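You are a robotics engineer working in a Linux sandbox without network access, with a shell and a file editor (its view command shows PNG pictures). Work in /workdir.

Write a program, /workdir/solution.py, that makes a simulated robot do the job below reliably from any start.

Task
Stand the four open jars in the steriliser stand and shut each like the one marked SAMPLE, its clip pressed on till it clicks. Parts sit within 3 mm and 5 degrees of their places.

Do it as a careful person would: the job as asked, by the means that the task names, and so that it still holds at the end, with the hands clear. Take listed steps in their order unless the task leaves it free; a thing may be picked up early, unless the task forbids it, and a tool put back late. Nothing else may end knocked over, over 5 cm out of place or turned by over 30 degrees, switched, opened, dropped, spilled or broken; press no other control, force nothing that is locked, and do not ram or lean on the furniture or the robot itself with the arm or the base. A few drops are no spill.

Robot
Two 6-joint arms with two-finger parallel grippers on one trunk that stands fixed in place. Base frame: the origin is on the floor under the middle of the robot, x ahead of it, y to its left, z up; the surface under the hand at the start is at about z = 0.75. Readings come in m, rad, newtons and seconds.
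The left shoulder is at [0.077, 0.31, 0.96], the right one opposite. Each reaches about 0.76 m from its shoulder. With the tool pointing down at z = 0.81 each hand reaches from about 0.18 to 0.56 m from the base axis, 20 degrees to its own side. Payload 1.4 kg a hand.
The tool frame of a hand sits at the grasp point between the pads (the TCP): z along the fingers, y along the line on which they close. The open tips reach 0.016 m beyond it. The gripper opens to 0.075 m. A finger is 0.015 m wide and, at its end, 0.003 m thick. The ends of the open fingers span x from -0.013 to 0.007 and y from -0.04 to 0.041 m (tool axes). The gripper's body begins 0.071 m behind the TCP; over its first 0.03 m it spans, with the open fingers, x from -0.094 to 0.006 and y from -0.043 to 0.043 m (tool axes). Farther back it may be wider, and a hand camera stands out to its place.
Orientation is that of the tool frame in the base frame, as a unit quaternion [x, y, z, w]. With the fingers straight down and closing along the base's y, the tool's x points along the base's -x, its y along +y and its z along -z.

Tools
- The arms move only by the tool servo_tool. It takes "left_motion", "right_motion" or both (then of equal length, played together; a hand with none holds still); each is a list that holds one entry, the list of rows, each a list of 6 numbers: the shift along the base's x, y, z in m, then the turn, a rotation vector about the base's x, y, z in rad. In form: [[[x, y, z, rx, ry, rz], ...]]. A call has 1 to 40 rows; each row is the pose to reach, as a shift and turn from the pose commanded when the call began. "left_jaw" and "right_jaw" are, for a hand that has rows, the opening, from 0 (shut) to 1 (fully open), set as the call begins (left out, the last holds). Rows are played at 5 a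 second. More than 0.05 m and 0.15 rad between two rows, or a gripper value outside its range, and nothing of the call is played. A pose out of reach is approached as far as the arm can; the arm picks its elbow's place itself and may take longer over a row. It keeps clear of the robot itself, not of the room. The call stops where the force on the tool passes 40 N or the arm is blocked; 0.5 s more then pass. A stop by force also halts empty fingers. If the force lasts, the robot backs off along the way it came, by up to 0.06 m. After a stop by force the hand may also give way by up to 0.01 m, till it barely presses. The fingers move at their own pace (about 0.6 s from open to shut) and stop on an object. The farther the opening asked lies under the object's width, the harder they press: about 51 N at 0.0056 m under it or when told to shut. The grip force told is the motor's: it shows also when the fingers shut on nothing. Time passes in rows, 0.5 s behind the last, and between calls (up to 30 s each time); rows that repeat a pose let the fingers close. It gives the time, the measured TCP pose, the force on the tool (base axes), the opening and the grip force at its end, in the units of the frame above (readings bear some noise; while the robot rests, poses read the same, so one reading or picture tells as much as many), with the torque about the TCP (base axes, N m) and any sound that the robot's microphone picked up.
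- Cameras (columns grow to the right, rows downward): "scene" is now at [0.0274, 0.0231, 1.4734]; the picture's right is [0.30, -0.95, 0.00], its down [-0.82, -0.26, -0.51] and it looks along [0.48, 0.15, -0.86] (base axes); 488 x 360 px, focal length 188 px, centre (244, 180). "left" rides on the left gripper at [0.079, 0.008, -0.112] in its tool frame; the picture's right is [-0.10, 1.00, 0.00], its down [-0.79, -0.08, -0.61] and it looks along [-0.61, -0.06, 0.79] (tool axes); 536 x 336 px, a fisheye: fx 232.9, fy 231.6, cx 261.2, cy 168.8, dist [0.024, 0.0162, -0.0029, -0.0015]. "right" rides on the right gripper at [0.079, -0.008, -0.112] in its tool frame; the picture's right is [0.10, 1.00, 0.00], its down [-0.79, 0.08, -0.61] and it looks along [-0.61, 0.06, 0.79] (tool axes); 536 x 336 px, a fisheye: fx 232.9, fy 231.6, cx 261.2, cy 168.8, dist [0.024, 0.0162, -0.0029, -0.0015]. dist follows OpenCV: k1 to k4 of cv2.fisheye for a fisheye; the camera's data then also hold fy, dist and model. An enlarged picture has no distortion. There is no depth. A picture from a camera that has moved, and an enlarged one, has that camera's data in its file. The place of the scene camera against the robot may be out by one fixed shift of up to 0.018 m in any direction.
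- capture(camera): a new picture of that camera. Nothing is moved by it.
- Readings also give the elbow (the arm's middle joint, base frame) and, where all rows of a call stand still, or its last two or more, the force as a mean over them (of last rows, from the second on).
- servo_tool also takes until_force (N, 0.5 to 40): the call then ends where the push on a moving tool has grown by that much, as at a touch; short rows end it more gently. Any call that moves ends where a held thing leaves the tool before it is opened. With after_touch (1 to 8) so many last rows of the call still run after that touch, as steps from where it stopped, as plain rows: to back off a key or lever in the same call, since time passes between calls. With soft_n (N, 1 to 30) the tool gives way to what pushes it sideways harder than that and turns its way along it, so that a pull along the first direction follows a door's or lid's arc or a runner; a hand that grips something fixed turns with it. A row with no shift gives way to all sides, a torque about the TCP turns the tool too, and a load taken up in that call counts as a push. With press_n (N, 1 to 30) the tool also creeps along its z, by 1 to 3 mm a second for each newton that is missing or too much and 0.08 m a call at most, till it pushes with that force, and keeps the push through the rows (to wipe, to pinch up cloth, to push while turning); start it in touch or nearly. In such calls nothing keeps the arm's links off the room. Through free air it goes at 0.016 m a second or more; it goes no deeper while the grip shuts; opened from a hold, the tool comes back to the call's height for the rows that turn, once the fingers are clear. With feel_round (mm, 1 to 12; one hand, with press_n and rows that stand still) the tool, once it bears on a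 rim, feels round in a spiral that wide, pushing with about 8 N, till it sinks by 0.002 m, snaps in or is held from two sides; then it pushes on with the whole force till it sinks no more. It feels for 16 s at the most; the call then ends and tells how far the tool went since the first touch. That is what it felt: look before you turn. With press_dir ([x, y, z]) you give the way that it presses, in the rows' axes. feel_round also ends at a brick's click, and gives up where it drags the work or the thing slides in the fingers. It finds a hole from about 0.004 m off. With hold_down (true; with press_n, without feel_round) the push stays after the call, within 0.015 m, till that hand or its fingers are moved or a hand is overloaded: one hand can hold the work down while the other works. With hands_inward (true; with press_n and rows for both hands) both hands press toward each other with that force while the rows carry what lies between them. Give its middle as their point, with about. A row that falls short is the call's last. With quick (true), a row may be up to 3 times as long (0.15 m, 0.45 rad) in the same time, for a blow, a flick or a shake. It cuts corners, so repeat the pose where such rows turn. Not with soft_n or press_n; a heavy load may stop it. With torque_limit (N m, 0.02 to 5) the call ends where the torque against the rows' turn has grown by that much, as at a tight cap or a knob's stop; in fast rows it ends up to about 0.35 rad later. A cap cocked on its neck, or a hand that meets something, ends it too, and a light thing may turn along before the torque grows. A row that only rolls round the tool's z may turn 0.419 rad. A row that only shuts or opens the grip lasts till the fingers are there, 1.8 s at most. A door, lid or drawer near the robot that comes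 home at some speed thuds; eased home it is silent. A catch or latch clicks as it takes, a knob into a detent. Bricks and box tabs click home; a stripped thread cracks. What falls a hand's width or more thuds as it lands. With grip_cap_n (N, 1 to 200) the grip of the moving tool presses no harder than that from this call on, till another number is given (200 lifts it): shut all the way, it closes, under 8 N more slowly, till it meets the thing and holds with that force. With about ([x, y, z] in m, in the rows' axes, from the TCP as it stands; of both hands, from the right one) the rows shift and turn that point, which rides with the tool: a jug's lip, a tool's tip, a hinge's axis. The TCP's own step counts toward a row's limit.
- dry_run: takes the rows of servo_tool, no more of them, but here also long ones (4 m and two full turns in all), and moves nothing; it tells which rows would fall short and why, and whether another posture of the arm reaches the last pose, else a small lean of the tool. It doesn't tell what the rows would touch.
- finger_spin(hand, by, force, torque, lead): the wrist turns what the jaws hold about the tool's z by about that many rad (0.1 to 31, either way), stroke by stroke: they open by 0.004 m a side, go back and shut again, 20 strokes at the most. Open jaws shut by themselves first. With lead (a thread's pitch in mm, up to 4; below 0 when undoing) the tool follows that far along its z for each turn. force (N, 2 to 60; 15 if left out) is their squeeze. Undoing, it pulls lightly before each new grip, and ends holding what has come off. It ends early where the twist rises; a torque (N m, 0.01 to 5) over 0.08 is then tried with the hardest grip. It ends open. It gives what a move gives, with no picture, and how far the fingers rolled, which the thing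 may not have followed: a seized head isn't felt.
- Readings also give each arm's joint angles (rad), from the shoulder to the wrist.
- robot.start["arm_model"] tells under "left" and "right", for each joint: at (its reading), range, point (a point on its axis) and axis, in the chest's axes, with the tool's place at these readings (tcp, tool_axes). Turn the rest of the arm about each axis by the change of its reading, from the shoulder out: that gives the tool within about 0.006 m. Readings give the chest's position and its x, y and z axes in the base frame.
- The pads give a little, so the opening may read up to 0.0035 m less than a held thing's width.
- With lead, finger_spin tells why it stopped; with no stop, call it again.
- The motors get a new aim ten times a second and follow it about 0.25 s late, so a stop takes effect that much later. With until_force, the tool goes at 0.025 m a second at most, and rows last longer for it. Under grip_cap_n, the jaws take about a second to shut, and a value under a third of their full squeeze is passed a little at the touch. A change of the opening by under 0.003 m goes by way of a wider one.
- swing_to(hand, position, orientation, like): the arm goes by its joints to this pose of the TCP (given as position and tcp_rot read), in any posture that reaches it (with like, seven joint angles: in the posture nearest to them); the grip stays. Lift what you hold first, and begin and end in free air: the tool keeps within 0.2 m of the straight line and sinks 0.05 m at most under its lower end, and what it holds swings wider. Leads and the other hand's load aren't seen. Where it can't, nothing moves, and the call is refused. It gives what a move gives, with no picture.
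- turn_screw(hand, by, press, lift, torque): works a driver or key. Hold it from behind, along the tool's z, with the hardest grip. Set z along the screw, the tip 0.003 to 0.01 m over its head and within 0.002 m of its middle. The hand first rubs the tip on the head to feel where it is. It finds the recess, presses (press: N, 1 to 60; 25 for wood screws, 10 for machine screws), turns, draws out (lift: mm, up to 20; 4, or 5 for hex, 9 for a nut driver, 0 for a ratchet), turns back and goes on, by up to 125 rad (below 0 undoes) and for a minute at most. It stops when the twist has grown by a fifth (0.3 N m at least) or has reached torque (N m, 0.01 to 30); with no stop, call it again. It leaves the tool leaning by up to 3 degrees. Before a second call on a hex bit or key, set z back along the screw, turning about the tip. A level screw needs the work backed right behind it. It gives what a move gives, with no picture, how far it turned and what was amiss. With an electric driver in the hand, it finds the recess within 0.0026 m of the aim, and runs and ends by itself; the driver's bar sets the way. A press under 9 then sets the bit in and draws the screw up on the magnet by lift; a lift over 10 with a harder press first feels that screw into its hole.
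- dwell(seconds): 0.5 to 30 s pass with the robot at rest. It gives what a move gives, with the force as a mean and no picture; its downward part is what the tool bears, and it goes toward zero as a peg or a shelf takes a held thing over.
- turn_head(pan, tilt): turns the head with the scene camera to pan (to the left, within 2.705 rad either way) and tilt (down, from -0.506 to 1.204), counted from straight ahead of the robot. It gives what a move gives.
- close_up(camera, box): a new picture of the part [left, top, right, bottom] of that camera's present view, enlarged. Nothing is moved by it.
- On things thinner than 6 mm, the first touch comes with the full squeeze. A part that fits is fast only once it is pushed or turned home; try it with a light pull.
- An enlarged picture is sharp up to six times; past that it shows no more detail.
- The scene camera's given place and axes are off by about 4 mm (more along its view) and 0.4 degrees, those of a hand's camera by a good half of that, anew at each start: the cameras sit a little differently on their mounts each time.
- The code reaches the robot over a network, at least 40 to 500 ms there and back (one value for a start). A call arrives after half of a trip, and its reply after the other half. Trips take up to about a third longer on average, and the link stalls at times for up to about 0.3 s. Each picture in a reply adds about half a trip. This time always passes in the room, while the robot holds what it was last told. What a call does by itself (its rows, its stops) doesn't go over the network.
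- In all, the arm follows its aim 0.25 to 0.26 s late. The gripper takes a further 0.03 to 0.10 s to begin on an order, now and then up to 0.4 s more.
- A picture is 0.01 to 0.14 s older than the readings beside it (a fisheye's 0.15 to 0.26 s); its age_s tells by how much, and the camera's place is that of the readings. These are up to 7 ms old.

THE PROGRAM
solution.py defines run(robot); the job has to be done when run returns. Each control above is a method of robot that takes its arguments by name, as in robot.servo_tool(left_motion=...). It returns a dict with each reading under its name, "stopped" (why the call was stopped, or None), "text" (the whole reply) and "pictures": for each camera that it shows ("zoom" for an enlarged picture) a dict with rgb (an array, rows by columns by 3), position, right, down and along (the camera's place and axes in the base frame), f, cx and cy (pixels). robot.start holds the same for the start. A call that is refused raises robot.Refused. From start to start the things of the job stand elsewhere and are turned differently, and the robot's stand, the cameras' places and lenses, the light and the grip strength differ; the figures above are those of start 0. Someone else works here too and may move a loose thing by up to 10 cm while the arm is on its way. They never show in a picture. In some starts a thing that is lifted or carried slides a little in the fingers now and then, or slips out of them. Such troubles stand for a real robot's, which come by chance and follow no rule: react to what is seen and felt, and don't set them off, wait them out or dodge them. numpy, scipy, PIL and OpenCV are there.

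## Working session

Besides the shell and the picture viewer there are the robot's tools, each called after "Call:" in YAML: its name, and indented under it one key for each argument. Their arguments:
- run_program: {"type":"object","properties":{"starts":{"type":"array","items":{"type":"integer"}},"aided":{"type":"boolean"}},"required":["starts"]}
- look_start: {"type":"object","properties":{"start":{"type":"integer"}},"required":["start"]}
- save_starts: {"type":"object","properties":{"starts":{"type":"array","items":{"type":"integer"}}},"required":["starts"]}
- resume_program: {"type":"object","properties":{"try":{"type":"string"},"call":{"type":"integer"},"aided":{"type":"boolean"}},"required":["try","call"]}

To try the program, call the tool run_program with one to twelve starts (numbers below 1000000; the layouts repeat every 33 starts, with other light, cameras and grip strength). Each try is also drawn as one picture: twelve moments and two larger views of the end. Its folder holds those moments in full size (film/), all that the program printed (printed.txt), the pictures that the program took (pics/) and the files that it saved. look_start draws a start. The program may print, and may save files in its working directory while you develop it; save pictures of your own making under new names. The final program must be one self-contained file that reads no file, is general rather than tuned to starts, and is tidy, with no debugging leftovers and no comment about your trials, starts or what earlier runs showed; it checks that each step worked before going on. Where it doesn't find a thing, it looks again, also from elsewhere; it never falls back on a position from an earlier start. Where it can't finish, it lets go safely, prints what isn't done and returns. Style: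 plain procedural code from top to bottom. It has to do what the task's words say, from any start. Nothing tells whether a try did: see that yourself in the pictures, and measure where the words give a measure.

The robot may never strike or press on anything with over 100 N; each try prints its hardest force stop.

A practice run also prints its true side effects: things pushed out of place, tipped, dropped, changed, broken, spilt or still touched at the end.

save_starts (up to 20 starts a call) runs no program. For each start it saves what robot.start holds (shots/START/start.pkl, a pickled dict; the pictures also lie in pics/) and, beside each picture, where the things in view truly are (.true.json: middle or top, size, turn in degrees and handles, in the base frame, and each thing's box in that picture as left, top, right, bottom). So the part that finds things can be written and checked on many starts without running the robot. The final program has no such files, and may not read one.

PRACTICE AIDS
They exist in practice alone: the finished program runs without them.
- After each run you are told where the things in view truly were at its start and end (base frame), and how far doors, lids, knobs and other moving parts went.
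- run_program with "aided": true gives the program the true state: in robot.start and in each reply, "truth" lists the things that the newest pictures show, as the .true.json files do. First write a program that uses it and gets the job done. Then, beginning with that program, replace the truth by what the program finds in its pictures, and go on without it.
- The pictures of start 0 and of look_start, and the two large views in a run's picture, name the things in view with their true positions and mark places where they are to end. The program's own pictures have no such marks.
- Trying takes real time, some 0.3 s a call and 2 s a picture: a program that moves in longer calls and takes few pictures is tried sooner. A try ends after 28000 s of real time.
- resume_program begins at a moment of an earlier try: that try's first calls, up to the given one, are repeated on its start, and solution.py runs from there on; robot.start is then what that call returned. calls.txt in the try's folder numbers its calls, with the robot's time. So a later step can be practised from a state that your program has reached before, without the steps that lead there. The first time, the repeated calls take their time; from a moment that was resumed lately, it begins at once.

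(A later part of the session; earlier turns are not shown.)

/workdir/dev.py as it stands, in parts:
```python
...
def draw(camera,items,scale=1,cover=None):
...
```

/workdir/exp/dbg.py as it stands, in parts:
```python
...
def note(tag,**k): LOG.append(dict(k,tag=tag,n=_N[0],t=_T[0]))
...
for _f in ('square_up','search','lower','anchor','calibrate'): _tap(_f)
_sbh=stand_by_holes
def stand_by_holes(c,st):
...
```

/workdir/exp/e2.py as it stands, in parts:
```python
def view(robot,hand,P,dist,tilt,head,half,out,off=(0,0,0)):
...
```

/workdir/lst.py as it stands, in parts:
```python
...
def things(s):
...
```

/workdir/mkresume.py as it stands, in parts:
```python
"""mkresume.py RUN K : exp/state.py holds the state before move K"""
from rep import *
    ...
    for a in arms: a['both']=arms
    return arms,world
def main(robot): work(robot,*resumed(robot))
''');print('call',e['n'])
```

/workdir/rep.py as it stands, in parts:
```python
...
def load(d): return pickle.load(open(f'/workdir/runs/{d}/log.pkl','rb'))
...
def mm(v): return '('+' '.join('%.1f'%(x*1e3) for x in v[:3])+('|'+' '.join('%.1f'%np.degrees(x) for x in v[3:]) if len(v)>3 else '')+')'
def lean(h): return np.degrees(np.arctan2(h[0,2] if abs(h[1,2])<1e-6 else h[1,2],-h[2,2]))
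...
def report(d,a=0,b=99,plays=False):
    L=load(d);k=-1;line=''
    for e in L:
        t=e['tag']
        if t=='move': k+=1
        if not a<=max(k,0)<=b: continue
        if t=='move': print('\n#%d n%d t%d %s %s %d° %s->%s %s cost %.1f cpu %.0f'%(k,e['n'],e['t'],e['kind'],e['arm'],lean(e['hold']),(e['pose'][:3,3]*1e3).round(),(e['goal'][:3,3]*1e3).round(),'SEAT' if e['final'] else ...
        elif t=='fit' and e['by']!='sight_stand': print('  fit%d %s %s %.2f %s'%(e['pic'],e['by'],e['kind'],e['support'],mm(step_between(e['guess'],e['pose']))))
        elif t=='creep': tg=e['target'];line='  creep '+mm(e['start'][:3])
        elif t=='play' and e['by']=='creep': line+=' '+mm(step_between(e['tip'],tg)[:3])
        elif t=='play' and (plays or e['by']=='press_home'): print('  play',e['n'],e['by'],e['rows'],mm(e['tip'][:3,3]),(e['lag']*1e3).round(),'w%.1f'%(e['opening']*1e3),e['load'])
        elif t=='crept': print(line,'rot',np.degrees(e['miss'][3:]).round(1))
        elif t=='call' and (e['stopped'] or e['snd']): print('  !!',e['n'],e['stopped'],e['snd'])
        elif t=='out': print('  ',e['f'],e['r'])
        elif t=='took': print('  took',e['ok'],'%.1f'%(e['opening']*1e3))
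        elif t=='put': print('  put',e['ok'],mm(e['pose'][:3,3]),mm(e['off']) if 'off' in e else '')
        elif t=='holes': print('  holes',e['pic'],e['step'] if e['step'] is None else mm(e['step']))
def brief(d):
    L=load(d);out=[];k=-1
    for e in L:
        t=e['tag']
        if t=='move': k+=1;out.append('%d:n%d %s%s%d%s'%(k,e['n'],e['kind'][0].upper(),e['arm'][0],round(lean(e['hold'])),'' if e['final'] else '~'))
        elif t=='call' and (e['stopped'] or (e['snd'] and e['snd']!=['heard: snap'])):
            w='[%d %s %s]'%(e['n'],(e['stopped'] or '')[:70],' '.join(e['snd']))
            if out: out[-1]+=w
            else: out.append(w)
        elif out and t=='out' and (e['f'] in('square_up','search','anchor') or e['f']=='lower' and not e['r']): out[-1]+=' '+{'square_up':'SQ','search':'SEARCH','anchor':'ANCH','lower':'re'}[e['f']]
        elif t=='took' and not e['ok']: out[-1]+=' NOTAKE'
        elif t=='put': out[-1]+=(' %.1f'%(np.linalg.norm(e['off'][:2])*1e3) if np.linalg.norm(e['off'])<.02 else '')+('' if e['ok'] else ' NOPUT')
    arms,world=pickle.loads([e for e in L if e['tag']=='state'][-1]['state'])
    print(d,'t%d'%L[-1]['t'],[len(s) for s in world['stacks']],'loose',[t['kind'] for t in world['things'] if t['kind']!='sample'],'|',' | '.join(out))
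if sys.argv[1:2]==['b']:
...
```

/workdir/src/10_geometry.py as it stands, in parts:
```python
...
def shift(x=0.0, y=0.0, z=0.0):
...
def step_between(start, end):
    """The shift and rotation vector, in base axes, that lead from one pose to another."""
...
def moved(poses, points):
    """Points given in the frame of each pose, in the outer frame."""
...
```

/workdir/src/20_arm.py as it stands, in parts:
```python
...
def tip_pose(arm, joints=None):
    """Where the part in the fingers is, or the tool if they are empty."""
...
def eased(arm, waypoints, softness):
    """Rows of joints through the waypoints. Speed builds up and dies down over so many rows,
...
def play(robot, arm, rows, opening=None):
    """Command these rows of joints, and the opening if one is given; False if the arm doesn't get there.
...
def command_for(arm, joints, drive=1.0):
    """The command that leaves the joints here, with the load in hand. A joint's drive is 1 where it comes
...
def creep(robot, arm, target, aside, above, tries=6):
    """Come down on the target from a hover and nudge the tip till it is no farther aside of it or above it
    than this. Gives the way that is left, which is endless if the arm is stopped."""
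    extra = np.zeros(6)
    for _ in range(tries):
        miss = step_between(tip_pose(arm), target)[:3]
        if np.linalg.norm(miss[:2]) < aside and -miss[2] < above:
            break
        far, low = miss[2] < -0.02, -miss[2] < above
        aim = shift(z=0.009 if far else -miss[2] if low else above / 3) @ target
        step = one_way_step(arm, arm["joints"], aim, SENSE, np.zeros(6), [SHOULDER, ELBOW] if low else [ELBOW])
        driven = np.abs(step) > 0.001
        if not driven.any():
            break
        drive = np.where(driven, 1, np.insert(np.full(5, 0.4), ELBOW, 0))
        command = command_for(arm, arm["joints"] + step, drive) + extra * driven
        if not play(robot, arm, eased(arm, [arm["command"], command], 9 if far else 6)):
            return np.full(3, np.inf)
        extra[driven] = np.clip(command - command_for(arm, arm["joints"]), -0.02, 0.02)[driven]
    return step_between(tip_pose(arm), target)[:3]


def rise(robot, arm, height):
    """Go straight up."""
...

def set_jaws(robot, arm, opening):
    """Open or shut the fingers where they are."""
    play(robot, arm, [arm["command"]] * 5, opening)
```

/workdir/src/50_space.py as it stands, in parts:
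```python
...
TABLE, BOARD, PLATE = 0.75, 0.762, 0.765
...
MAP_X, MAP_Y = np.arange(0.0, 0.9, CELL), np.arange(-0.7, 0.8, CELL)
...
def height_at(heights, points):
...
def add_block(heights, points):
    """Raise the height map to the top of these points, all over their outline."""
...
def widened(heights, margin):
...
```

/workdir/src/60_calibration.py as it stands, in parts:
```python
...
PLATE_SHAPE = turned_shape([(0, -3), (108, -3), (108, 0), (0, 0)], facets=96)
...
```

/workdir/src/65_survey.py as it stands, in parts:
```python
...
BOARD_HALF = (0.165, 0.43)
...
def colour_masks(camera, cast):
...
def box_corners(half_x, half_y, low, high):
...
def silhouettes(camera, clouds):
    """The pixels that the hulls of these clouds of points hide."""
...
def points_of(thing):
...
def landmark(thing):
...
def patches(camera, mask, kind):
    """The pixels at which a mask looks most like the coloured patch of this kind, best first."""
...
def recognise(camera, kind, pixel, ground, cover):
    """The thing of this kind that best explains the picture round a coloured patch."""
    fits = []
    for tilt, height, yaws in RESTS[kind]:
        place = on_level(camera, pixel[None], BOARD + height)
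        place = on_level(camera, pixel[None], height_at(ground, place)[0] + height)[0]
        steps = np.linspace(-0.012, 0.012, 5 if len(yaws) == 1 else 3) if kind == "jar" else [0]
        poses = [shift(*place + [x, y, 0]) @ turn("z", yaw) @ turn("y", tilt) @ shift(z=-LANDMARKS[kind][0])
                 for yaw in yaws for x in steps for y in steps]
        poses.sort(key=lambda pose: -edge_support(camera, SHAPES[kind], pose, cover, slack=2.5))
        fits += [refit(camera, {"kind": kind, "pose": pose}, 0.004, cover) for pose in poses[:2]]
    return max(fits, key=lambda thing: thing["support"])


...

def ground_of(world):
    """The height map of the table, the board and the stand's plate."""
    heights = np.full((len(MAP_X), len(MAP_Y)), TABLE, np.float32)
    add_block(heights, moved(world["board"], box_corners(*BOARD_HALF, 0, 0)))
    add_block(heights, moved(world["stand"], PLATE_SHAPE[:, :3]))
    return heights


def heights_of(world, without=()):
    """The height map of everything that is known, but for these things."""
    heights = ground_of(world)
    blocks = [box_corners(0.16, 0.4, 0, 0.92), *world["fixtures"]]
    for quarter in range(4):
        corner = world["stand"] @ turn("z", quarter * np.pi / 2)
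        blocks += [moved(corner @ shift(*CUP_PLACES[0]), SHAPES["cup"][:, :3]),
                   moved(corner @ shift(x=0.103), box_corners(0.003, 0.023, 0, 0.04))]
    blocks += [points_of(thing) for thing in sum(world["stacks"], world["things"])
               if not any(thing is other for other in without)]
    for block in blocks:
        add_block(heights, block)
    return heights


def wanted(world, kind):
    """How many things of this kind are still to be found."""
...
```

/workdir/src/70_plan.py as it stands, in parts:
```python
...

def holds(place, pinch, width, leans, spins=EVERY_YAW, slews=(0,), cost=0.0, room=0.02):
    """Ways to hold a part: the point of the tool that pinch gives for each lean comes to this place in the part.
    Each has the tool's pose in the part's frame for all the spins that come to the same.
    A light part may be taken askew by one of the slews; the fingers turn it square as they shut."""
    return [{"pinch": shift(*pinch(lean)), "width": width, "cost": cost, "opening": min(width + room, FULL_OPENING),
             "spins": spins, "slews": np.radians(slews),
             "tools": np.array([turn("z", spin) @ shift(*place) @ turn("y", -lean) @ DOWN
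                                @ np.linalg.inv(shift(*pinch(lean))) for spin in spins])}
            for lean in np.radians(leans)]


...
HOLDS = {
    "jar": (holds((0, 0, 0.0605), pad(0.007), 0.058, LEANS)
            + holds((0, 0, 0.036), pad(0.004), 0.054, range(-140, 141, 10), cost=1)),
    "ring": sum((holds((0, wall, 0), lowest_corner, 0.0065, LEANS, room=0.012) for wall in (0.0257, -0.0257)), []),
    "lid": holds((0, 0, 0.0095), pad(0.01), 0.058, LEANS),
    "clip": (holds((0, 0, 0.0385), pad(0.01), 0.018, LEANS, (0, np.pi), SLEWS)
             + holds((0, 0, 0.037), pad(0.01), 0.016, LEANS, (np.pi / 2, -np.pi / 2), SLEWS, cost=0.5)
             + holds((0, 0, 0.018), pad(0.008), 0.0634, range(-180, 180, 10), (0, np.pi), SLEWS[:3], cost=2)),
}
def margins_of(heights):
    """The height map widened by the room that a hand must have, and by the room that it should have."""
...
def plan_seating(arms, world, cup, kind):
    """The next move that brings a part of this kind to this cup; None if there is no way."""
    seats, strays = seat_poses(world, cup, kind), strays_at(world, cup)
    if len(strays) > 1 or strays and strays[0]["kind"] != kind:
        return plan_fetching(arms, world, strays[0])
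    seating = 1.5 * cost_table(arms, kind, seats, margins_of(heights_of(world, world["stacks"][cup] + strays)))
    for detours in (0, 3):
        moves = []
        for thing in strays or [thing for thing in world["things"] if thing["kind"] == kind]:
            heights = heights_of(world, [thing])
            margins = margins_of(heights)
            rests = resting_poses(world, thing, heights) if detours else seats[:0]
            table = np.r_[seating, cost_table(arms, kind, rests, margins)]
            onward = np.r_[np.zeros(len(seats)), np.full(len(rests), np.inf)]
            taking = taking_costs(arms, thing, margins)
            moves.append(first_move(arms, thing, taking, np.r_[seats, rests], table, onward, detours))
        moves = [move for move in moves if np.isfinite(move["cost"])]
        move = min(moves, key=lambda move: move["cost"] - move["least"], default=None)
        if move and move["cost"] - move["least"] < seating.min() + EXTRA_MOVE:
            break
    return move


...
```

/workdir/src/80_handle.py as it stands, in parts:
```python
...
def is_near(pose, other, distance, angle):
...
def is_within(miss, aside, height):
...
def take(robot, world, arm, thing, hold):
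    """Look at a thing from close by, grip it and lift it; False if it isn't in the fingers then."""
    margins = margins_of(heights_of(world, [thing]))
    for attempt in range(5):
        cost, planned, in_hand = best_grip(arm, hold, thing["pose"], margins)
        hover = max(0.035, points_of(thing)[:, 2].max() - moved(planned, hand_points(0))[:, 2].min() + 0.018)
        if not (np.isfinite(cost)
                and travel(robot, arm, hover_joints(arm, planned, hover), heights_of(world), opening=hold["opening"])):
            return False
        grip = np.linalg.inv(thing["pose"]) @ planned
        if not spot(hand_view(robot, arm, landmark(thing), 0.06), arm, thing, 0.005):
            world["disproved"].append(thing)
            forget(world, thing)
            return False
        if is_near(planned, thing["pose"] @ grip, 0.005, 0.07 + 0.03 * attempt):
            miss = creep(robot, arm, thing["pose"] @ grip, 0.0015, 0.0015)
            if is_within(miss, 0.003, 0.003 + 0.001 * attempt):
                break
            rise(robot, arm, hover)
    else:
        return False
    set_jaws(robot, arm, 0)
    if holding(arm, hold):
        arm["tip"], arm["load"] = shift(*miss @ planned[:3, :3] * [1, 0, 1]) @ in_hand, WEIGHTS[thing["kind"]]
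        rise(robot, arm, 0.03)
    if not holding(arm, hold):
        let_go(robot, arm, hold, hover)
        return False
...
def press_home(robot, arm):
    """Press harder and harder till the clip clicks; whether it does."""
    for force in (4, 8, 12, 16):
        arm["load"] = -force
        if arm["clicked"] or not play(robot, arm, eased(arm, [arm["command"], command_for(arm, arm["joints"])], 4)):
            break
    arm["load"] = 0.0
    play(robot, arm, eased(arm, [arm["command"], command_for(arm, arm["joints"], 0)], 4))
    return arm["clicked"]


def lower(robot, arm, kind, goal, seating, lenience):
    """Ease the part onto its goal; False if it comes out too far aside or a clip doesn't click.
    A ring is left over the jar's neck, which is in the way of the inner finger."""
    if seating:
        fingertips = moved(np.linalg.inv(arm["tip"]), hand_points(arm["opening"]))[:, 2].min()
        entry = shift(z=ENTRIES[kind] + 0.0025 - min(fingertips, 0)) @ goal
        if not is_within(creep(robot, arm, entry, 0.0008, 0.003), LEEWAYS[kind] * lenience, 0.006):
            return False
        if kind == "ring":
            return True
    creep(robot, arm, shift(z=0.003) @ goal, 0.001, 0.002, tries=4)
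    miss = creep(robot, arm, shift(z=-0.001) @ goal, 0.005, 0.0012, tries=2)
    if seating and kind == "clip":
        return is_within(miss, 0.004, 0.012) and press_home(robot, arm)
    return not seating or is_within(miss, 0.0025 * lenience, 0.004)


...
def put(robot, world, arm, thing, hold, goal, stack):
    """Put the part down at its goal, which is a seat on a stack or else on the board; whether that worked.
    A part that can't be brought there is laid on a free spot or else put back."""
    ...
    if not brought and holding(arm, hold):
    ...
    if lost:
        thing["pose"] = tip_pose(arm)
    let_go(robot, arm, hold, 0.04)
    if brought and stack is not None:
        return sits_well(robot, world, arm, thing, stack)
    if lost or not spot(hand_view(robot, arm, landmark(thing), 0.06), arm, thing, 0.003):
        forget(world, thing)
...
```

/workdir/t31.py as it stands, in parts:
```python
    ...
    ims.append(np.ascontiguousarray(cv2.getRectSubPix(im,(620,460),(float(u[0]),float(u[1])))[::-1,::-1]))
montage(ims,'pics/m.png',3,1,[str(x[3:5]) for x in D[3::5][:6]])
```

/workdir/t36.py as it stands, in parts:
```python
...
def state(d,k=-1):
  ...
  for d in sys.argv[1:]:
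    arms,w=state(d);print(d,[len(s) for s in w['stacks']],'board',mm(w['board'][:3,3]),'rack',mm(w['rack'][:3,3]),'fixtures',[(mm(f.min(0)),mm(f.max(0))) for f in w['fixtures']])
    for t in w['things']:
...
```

```bash
cd /workdir && python3 - <<'EOF'
def sub(path,a,b,n=1):
    s=open(path).read();assert a in s,(path,a);open(path,'w').write(s.replace(a,b,n))
sub('rep.py',"        elif t=='fit' and e['by']!='sight_stand': print","        elif t=='in' and e['f']=='search': quiet=True\n        elif t=='out' and e['f']=='search': quiet=False\n        elif t=='fit' and e['by']!='sight_stand' and not quiet and (e['pic'],e['by'])!=last: last=e['pic'],e['by'];print")
sub('rep.py',"L=load(d);k=-1;line=''","L=load(d);k=-1;line='';quiet=False;last=None")
sub('rep.py',"out.append('%d:n%d %s%s%d%s'%(k,e['n'],","out.append('%d %s%s%d%s'%(k,")
sub('rep.py',"' | '.join(out))","'|'.join(o for o in out if len(sys.argv)>3 or any(w in o for w in('NO','[','re re','SQ SQ','SEARCH','ANCH'))or '.' in o and float(o.split()[-1])>2.2)[:700],'moves',k+1)")
EOF
cat > t37.py <<'EOF'
# failed takes
from rep import *
for d in sorted(glob.glob('runs/%s*'%sys.argv[1])):
    d=os.path.basename(d);L=load(d);k=-1
    if d[-2:] in sys.argv[2:]: continue
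    for e in L:
        t=e['tag']
        if t=='move': k+=1;mv=e;ev=[];sup=0
        elif k<0: continue
        elif t=='fit' and e['by']=='refit':
            if ev and ev[-1][0]=='s': ev[-1]='s%.2f'%max(e['support'],float(ev[-1][1:]))
            else: ev.append('s%.2f'%e['support'])
        elif t=='crept': ev.append(mm(e['miss'][:3]))
        elif t=='play' and e['by']=='set_jaws': ev.append('w%.1f'%(e['opening']*1e3))
        elif t=='play' and np.abs(e['lag']).max()>.11: ev.append('LAG%s'%(e['lag']*1e3).round().astype(int)+e['by'])
        elif t=='in' and e['f']=='anchor': ev.append('ANCH')
        elif t=='play' and ev and ev[-1]=='ANCH': ev.append(e['by']+str(e['joints'].round(2)))
        elif t=='took' and not e['ok']: print(d[9:],k,mv['kind'],mv['arm'][0],round(lean(mv['hold'])),(mv['pose'][:3,3]*1e3).round().astype(int),' '.join(ev)[:150])
EOF
python3 t37.py 021 39 33
```

```text
35 8 ring l 15 [550 527 776] s0.90 (0.5 0.1 -1.3) w0.0 w19.0
38 4 ring l 35 [616 431 763] ANCH travel[0.13 0.99 0.89 0.72 0.27 0.3 ]
38 13 clip r 40 [ 701 -217  750] s0.67 (-9.5 -2.0 -4.4) s0.67 (-8.5 -0.7 -4.6) s0.67 (-9.5 -1.6 -4.3) s0.66 (-3.1 -0.3 -1.6) s0.67 (-5.5 -1.0 -1.8)
40 3 jar l 48 [705 365 749] ANCH travel[ 0.11  1.13  0.62  0.61 -0.05 -0.11]
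40 5 ring l 25 [538 532 776] ANCH travel[ 0.48  0.88  1.05  0.82  0.03 -0.01]
40 18 clip l 10 [369   8 766] s0.21
41 12 lid r 42 [607 -78 751] s0.60
43 1 jar l 15 [311 232 762] s0.12
43 4 jar l 140 [676 256 776] ANCH travel[-0.1   1.17  0.65  0.49  0.07 -0.01]
43 7 ring l 25 [596 426 776] ANCH travel[0.24 1.08 0.61 1.03 0.15 0.22]
43 8 ring l 25 [596 426 776] s0.86 (-7.8 -1.7 -2.1)
43 11 ring l 10 [378 417 776] s0.84 (0.2 -0.3 -1.6) w0.0 w19.1
43 12 ring l 10 [374 419 774] s0.36
43 13 ring l 10 [379 402 776] s0.39
43 19 clip r 42 [618 -10 762] s0.68
43 24 clip r 10 [ 367 -304  764] s0.64 (-6.0 0.2 5.0) s0.64 (-7.1 0.2 6.1) s0.64 (-14.7 -0.2 0.8) s0.65 (-6.6 0.1 0.6)
46 7 ring l 15 [522 390 776] s0.84 (-3.1 -0.6 -1.3)
52 4 ring l 15 [554 486 776] s0.87 (-3.8 -1.5 -2.6)
53 1 jar l 20 [323 228 761] s0.21
53 13 clip r 40 [ 695 -243  750] s0.62 (-13.8 -2.3 -5.4) s0.61 (-10.6 -1.4 -1.3) s0.62 (-13.1 -2.2 -4.7) s0.62 (-13.9 -1.7 -4.2) s0.62 (-8.0 -0.0 -2.5)
53 14 clip r 35 [ 695 -246  745] s0.59 (-12.3 -0.3 -2.4) s0.57 (-19.0 -2.0 -5.3) s0.58 (-19.8 -2.3 -1.4)
```

```bash
cd /workdir && python3 rep.py 021_start39 3 4 | cut -c1-170; python3 rep.py 021_start33 16 18 | grep -v "holes\|lower\|play" | cut -c1-170 | head -40; python3 rep.py 021_start35 3 3 | cut -c1-170
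```

```text
#3 n199 t385 jar left 130° [591. 217. 776.]->[ 357. -236.  789.] rest cost 14.5 cpu 9
  fit203 refit jar 0.45 (-0.5 2.2 -1.2|-0.2 -0.2 -0.5)
  creep (0.4 2.0 -60.6) (-2.0 -0.1 -11.5) (-1.1 0.2 -1.0) rot [0.2 0.  0. ]
  took True 53.0
  fit212 held_part jar 0.49 (-0.4 0.6 0.3|-0.3 -0.1 0.1)
  creep (4.4 -1.8 -28.9) (2.3 -1.8 -7.0) (-1.3 0.5 -3.1) (-0.7 1.9 -2.7) (-0.9 1.8 -2.6) rot [ 0.9 -0.1  0.2]
  creep (-0.9 1.8 -6.6) (-1.0 1.9 -6.6) (-1.2 2.8 -6.2) rot [ 1.  -0.1  0.2]
   lower True
  fit222 refit jar 0.11 (0.6 -0.1 1.5|2.0 0.2 0.1)
  put False (356.6 -235.5 788.7) (-14.4 -210.1 23.7)

#4 n302 t626 jar left 64° [282. 398. 776.]->[370.  71. 765.] SEAT cost 5.8 cpu 9
  fit306 refit jar 0.19 (-0.5 2.7 -0.1|-0.1 0.8 1.9)
  took False 74.0

#16 n646 t1214 clip right 44° [600.  -8. 750.]->[409. 113. 819.] SEAT cost 4.3 cpu 0
  fit650 refit clip 0.67 (-8.2 -2.1 3.5|-1.7 2.7 -0.7)
  fit655 refit clip 0.61 (-1.6 -1.3 -0.0|-2.2 2.9 0.4)
  creep (-1.4 1.0 -36.2) (-0.4 -0.1 -10.2) (-1.2 0.6 -4.6) (0.9 -0.8 3.9) rot [-1.4  3.1  0.6]
  took True 15.2
  fit665 held_part clip 0.52 (-0.5 -1.4 0.3|-1.4 0.5 -0.5)
  fit665 stack_foot None 0.38 (-0.5 -0.2 0.3|0.0 0.0 0.0)
  fit670 held_part clip 0.59 (2.9 3.0 -0.8|6.3 -6.4 -0.4)
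  fit670 stack_foot None 0.41 (0.4 0.2 0.3|0.0 0.0 0.0)
  fit675 held_part clip 0.60 (0.0 -0.1 0.1|0.1 -0.2 -0.1)
  fit675 stack_foot None 0.42 (0.1 0.2 0.3|0.0 0.0 0.0)
  creep (-0.2 0.3 -18.1) (-3.2 -2.3 -11.8) (-1.0 -2.2 5.5) (-2.7 -1.3 4.9) (-1.1 -3.2 4.4) (-1.8 -2.5 4.2) rot [-1.6  2.1 -0.9]
  fit685 held_part clip 0.58 (-0.0 -0.1 0.1|-0.0 -0.0 -0.0)
  fit685 stack_foot None 0.40 (-2.1 -2.5 -0.1|0.0 0.0 0.0)
  creep (-2.0 -2.5 -19.1) (-3.2 -2.7 -4.2) (-3.4 -3.1 -1.1) (-3.5 -2.9 -0.5) (-2.9 -3.8 -0.8) (-3.0 -3.9 -0.9) rot [-1.5  2.2 -1.1]
  fit695 held_part clip 0.56 (0.3 0.1 -0.2|-0.1 -0.1 -0.0)
  fit695 stack_foot None 0.40 (-0.7 -0.8 0.1|0.0 0.0 0.0)
  creep (-0.6 -0.1 -15.1) (-3.3 -2.8 -11.9) (-3.1 -5.9 3.3) (-5.3 -4.2 2.7) (-2.9 -6.6 2.4) (-4.4 -5.8 2.0) (-4.8 -5.7 1.8) rot [-1.3  2.9 -1.4]
  fit706 held_part clip 0.58 (-0.2 -0.2 0.2|-0.0 -0.0 0.0)
  fit706 stack_foot None 0.43 (-0.0 0.3 0.3|0.0 0.0 0.0)
  creep (0.5 -0.1 -18.8) (-4.9 -3.8 -11.4) (-9.9 -10.7 -9.2) (-15.7 -20.0 -4.4) (-20.4 -23.7 2.4) (-22.1 -23.9 1.5) (-21.2 -24.8 1.2) rot [-4.2  6.5 -3.1]
  fit717 held_part clip 0.51 (-0.3 -0.4 -2.8|-0.8 0.4 -0.2)
  creep (0.1 0.8 -29.0) (1.2 1.2 -11.8) (0.5 0.3 -10.8) (-0.7 -0.8 -10.6) (-2.4 -1.8 -10.7) rot [ 0.1 -0.1 -0.1]
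  creep (-2.4 -1.8 -14.7) (-2.7 -3.9 -15.0) (-4.2 -4.2 -14.4) rot [ 0.2 -0.1 -0.2]
  fit727 refit clip 0.65 (4.5 3.6 0.9|0.1 0.2 -0.5)
  put False (306.6 -45.4 762.9) (-101.5 -158.3 -55.8)

#17 n736 t1383 clip left 5° [307. -45. 763.]->[409. 113. 819.] SEAT cost 0.1 cpu 0
  fit740 refit clip 0.58 (2.3 0.9 1.1|0.3 0.8 0.0)
  creep (3.5 0.6 -35.3) (-1.7 1.9 -11.6) (0.4 -1.0 1.3) rot [ 0.5  0.3 -0.1]
  took True 17.0
  fit749 held_part clip 0.56 (0.9 -0.4 0.5|-0.7 -1.5 -0.1)
  fit749 stack_foot None 0.29 (-0.9 0.4 -0.1|0.0 0.0 0.0)
  creep (-1.0 -0.4 -18.7) (0.3 0.0 -1.7) rot [2.  3.7 0. ]
  creep (0.3 0.0 -30.2) (-5.4 -3.1 -22.7) (-9.8 -2.0 -21.0) (-17.0 -2.3 -19.1) (-28.8 3.7 -16.9) rot [ 2.   6.  -1.1]
  creep (-28.8 3.7 -20.9) (-25.7 12.5 0.2) (-26.3 12.5 -0.1) rot [ 3.6  3.5 -2.2]
  fit762 held_part clip 0.52 (-0.1 0.3 0.1|0.4 0.3 0.0)
  fit762 stack_foot None 0.28 (0.8 1.0 0.2|0.0 0.0 0.0)
  fit767 held_part clip 0.59 (-0.8 0.5 -0.3|0.5 0.7 -0.1)

#3 n179 t349 jar left 119° [638. 339. 778.]->[281. 314. 789.] rest cost 12.6 cpu 5
  fit183 refit jar 0.52 (3.8 1.7 -2.1|-0.4 -0.3 -0.2)
  creep (6.5 2.2 -57.7) (-0.4 0.1 -8.4) (-3.9 0.4 -6.7) (-2.6 -0.5 3.0) (-3.8 -0.2 1.0) rot [ 0.2  1.4 -0.2]
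  fit193 refit jar 0.53 (0.5 0.0 0.1|0.4 0.1 -0.1)
  creep (0.0 0.2 -60.1) (-0.3 -0.7 -8.6) (-0.8 0.2 -0.9) rot [ 0.2  0.4 -0.1]
  took True 53.0
  fit202 held_part jar 0.42 (-0.3 -0.2 0.5|-0.3 0.4 -0.0)
  creep (2.4 0.8 -31.7) (4.4 0.7 -6.8) (-0.3 -0.7 -0.9) rot [ 0.2  0.5 -0.1]
  creep (-0.3 -0.7 -4.9) (0.9 -0.5 -1.5) (0.6 -0.4 -1.4) rot [ 0.3 -0.1 -0. ]
   lower True
  fit210 refit jar 0.46 (-0.3 -0.2 1.4|-0.5 -0.0 -0.9)
  put True (280.7 313.3 790.2) (-131.2 105.1 25.2)
```

```bash
cd /workdir && python3 - <<'EOF'
def sub(path,a,b,n=1):
    s=open(path).read();assert a in s,(path,a);open(path,'w').write(s.replace(a,b,n))
p='src/20_arm.py'
sub(p,'''    extra = np.zeros(6)
    for _ in range(tries):
        miss = step_between(tip_pose(arm), target)[:3]
        if np.linalg.norm(miss[:2]) < aside and -miss[2] < above:
            break
        far, low = miss[2] < -0.02, -miss[2] < above
''','''    extra = np.zeros(6)
    for attempt in range(tries):
        miss = step_between(tip_pose(arm), target)[:3]
        far, low, wide = miss[2] < -0.02, -miss[2] < above, np.linalg.norm(miss[:2])
        if low and wide < aside or miss[2] > 0.003 or attempt and wide > 0.006:
            break
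''')
sub(p,'''    than this. Gives''','''    than this, or till it has gone astray. Gives''')
sub(p,'''def set_jaws(''','''def relax(robot, arm):
    """Take all strain off the joints, so that the hand doesn't spring when it lets go."""
    arm["load"] = 0.0
    play(robot, arm, eased(arm, [arm["command"], command_for(arm, arm["joints"], 0)], 4))


def set_jaws(''')
p='src/80_handle.py'
sub(p,'''    arm["load"] = 0.0
    play(robot, arm, eased(arm, [arm["command"], command_for(arm, arm["joints"], 0)], 4))
    return arm["clicked"]''','''    relax(robot, arm)
    return arm["clicked"]''')
sub(p,'''        if is_near(planned, thing["pose"] @ grip, 0.005, 0.07 + 0.03 * attempt):
            miss = creep(robot, arm, thing["pose"] @ grip, 0.0015, 0.0015)
            if is_within(miss, 0.003, 0.003 + 0.001 * attempt):
                break
            rise(robot, arm, hover)
''','''        trim = shift(z=sunk_by(thing, ground_of(world, world["fixtures"]), 0.008))
        thing["pose"], planned, arm["origin"] = trim @ thing["pose"], trim @ planned, arm["origin"] + trim[:3, 3]
        tool = thing["pose"] @ grip
        if is_near(planned, tool, 0.005, 0.07 + 0.03 * attempt):
            miss = creep(robot, arm, shift(z=0.004 * thin) @ tool, 0.0015, 0.002)
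            if thin and is_within(miss, 0.003, 0.004):
                miss = creep(robot, arm, shift(z=-0.002) @ tool, 0.005, 0.0015, tries=2) + [0, 0, 0.002]
            if is_within(miss, 0.0035, 0.003 + 0.001 * attempt):
                break
            rise(robot, arm, hover)
''')
sub(p,'''    margins = margins_of(heights_of(world, [thing]))
    for attempt in range(5):''','''    margins, thin = margins_of(heights_of(world, [thing])), thing["kind"] == "ring"
    for attempt in range(5):''')
sub(p,'''    creep(robot, arm, shift(z=0.003) @ goal, 0.001, 0.002, tries=4)
    miss =''','''    if not is_within(creep(robot, arm, shift(z=0.003) @ goal, 0.001, 0.002, tries=4), 0.004, 0.008) and seating:
        return False
    miss =''')
sub(p,'''        return is_within(miss, 0.004, 0.012) and press_home(robot, arm)
    return not seating or is_within(miss, 0.0025 * lenience, 0.004)''','''        return is_within(miss, 0.0018 * lenience, 0.008) and press_home(robot, arm)
    return not seating or is_within(miss, 0.0025 * lenience, 0.004)''')
sub(p,'''        thing["pose"] = tip_pose(arm)
    let_go''','''        thing["pose"] = tip_pose(arm)
    elif thing["kind"] == "jar":
        relax(robot, arm)
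        set_jaws(robot, arm, hold["width"] + 0.004)
    let_go''')
p='src/65_survey.py'
sub(p,'''def ground_of(world):
    """The height map of the table, the board and the stand's plate."""
    heights = np.full((len(MAP_X), len(MAP_Y)), TABLE, np.float32)
    add_block(heights, moved(world["board"], box_corners(*BOARD_HALF, 0, 0)))
    add_block(heights, moved(world["stand"], PLATE_SHAPE[:, :3]))
    return heights


def heights_of(world, without=()):
    """The height map of everything that is known, but for these things."""
    heights = ground_of(world)
''','''def ground_of(world, blocks=()):
    """The height map of the table, the board and the stand's plate, with these blocks on them."""
    heights = np.full((len(MAP_X), len(MAP_Y)), TABLE, np.float32)
    for block in (moved(world["board"], box_corners(*BOARD_HALF, 0, 0)), moved(world["stand"], PLATE_SHAPE[:, :3]), *blocks):
        add_block(heights, block)
    return heights


def sunk_by(thing, ground, limit):
    """How far a thing would have to rise to rest on the ground; 0 if that is beyond the limit either way."""
    points = points_of(thing)
    depth = (-height_at(widened(-ground, 0.004), points) - points[:, 2]).max()
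    return depth if abs(depth) < limit else 0.0


def heights_of(world, without=()):
    """The height map of everything that is known, but for these things."""
''')
sub(p,'''    for block in blocks:
        add_block(heights, block)
    return heights


def wanted''','''    return ground_of(world, blocks)


def wanted''')
sub(p,'''    return max(fits, key=lambda thing: thing["support"])
''','''    thing = max(fits, key=lambda thing: thing["support"])
    ray = camera["pose"][:3, 3] - landmark(thing)
    return dict(thing, pose=shift(*ray / ray[2] * max(sunk_by(thing, ground, 0.03), 0)) @ thing["pose"])
''')
p='src/70_plan.py'
sub(p,'slews=(0,), cost=0.0, room=0.02):','slews=(0,), cost=0.0, room=0.02, seats=True):')
sub(p,'"spins": spins, "slews": np.radians(slews),','"spins": spins, "slews": np.radians(slews), "seats": seats,')
sub(p,'''the fingers turn it square as they shut."""''','''the fingers turn it square as they shut.
    A hold in which the camera can't measure the part well serves to fetch it, but not to seat it."""''')
sub(p,'SLEWS, cost=0.5)','SLEWS, 0.5, seats=False)')
sub(p,'SLEWS[:3], cost=2)','SLEWS[:3], 2, seats=False)')
sub(p,'''    for detours in (0, 3):
''','''    seating[:, [not hold["seats"] for _ in arms for hold in HOLDS[kind]]] = np.inf
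    for detours in (0, 3):
''')
sub('exp/dbg.py',"_sbh=stand_by_holes","""_anchor=anchor
def anchor(robot,arm,reply):
    note('anchor',command=arm['command'].copy(),joints=arm['joints'].copy(),text=reply['text']);_anchor(robot,arm,reply)
_sbh=stand_by_holes""")
sub('mkresume.py',"    return arms,world\n","    return arms,world\nLIMIT['moves']=%d\n")
sub('mkresume.py',"''');print","'''%int(sys.argv[3]));print")
EOF
cat > t38.py <<'EOF'
# re-run the finder on a logged scene view: t38.py RUN K kind
from t36 import *
d,k,kind=sys.argv[1],int(sys.argv[2]),sys.argv[3]
L=load(d);arms,w=state(d,k);n=[e for e in L if e['tag']=='state'][k]['n']
e=[e for e in L if e['tag']=='view' and e['n']<=n][-1];view=dict(e['cam'],rgb=cv2.imdecode(e['png'],1)[...,::-1].astype(np.float32))
w['things']=[t for t in w['things'] if t['kind']!=kind]
masks,ground=colour_masks(view,w['cast']),ground_of(w);known=sum(w['stacks'],w['things']);cover=silhouettes(view,map(points_of,known))
mask=masks[kind]&~cover&~silhouettes(view,w['fixtures'] if kind=='jar' else [])
F=[recognise(view,kind,p,ground,cover) for p in patches(view,mask,kind)]
for t in F: print(mm(landmark(t)),t['pose'][:3,2].round(2),'%.2f'%t['support'])
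im=view['rgb'].astype(np.uint8);im[mask]=im[mask]//2+np.uint8([0,0,127]);im[cover]//=2
cv2.imwrite('pics/m.png',draw(dict(view,rgb=im),[(kind,t['pose'],(0,255,0)) for t in F],cover=cover))
EOF
python3 t38.py 021_start39 4 jar; python3 mkresume.py 021_start38 4 1; ./build.sh exp/dbg.py exp/state.py; python3 -c "import solution"
```

```text
(795.8 467.0 780.8) [ 0.15  0.99 -0.06] 0.48
(792.3 352.7 780.3) [0.55 0.83 0.04] 0.44
(398.0 -279.9 790.5) [-0.87  0.5   0.05] 0.46
(787.1 -369.2 780.1) [ 0.36  0.93 -0.04] 0.42
(791.2 -379.7 780.2) [0.27 0.96 0.1 ] 0.41
(215.5 -66.5 799.9) [0.07 0.03 1.  ] 0.22
(228.5 25.5 783.2) [-1.   -0.02  0.09] 0.24
(220.5 180.6 778.7) [-1.   -0.07  0.01] 0.22
(220.1 277.3 779.0) [-1.   -0.02  0.01] 0.23
call 231
```

View /workdir/pics/m.png

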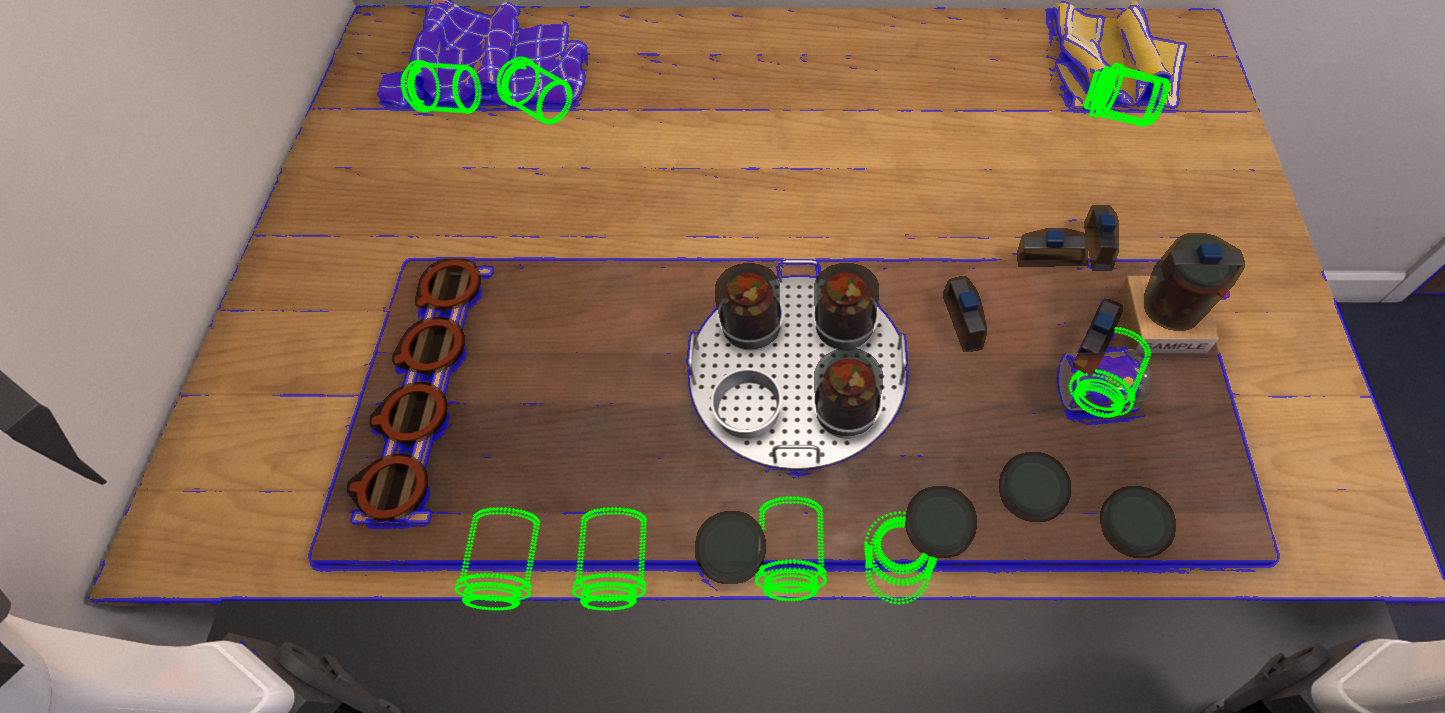

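```bash
cd /workdir; ls; wc -l src/*.py; cat build.sh
```

```text
build.sh
dev.py
exp
k0.py
lst.py
mkresume.py
mont.py
ortho.py
ov.py
pics
plan.py
rep.py
runs
shots
solution.py
src
start0
t1.py
t10.py
t11.py
t12.py
t13.py
t14.py
t15.py
t16.py
t17.py
t18.py
t19.py
t2.py
t20.py
t21.py
t22.py
t23.py
t24.py
t25.py
t26.py
t27.py
t28.py
t29.py
t2b.py
t3.py
t30.py
t31.py
t32.py
t33.py
t34.py
t35.py
t36.py
t37.py
t38.py
t4.py
t4b.py
t5.py
t6.py
   60 src/10_geometry.py
  234 src/20_arm.py
   56 src/30_camera.py
  165 src/40_shapes.py
   70 src/50_space.py
  161 src/60_calibration.py
  228 src/65_survey.py
  179 src/70_plan.py
  255 src/80_handle.py
   96 src/90_job.py
 1504 total
#!/bin/bash
# ./build.sh [extra parts]: solution.py = src/* + extras
cd /workdir; cat src/*.py "$@" > solution.py
```

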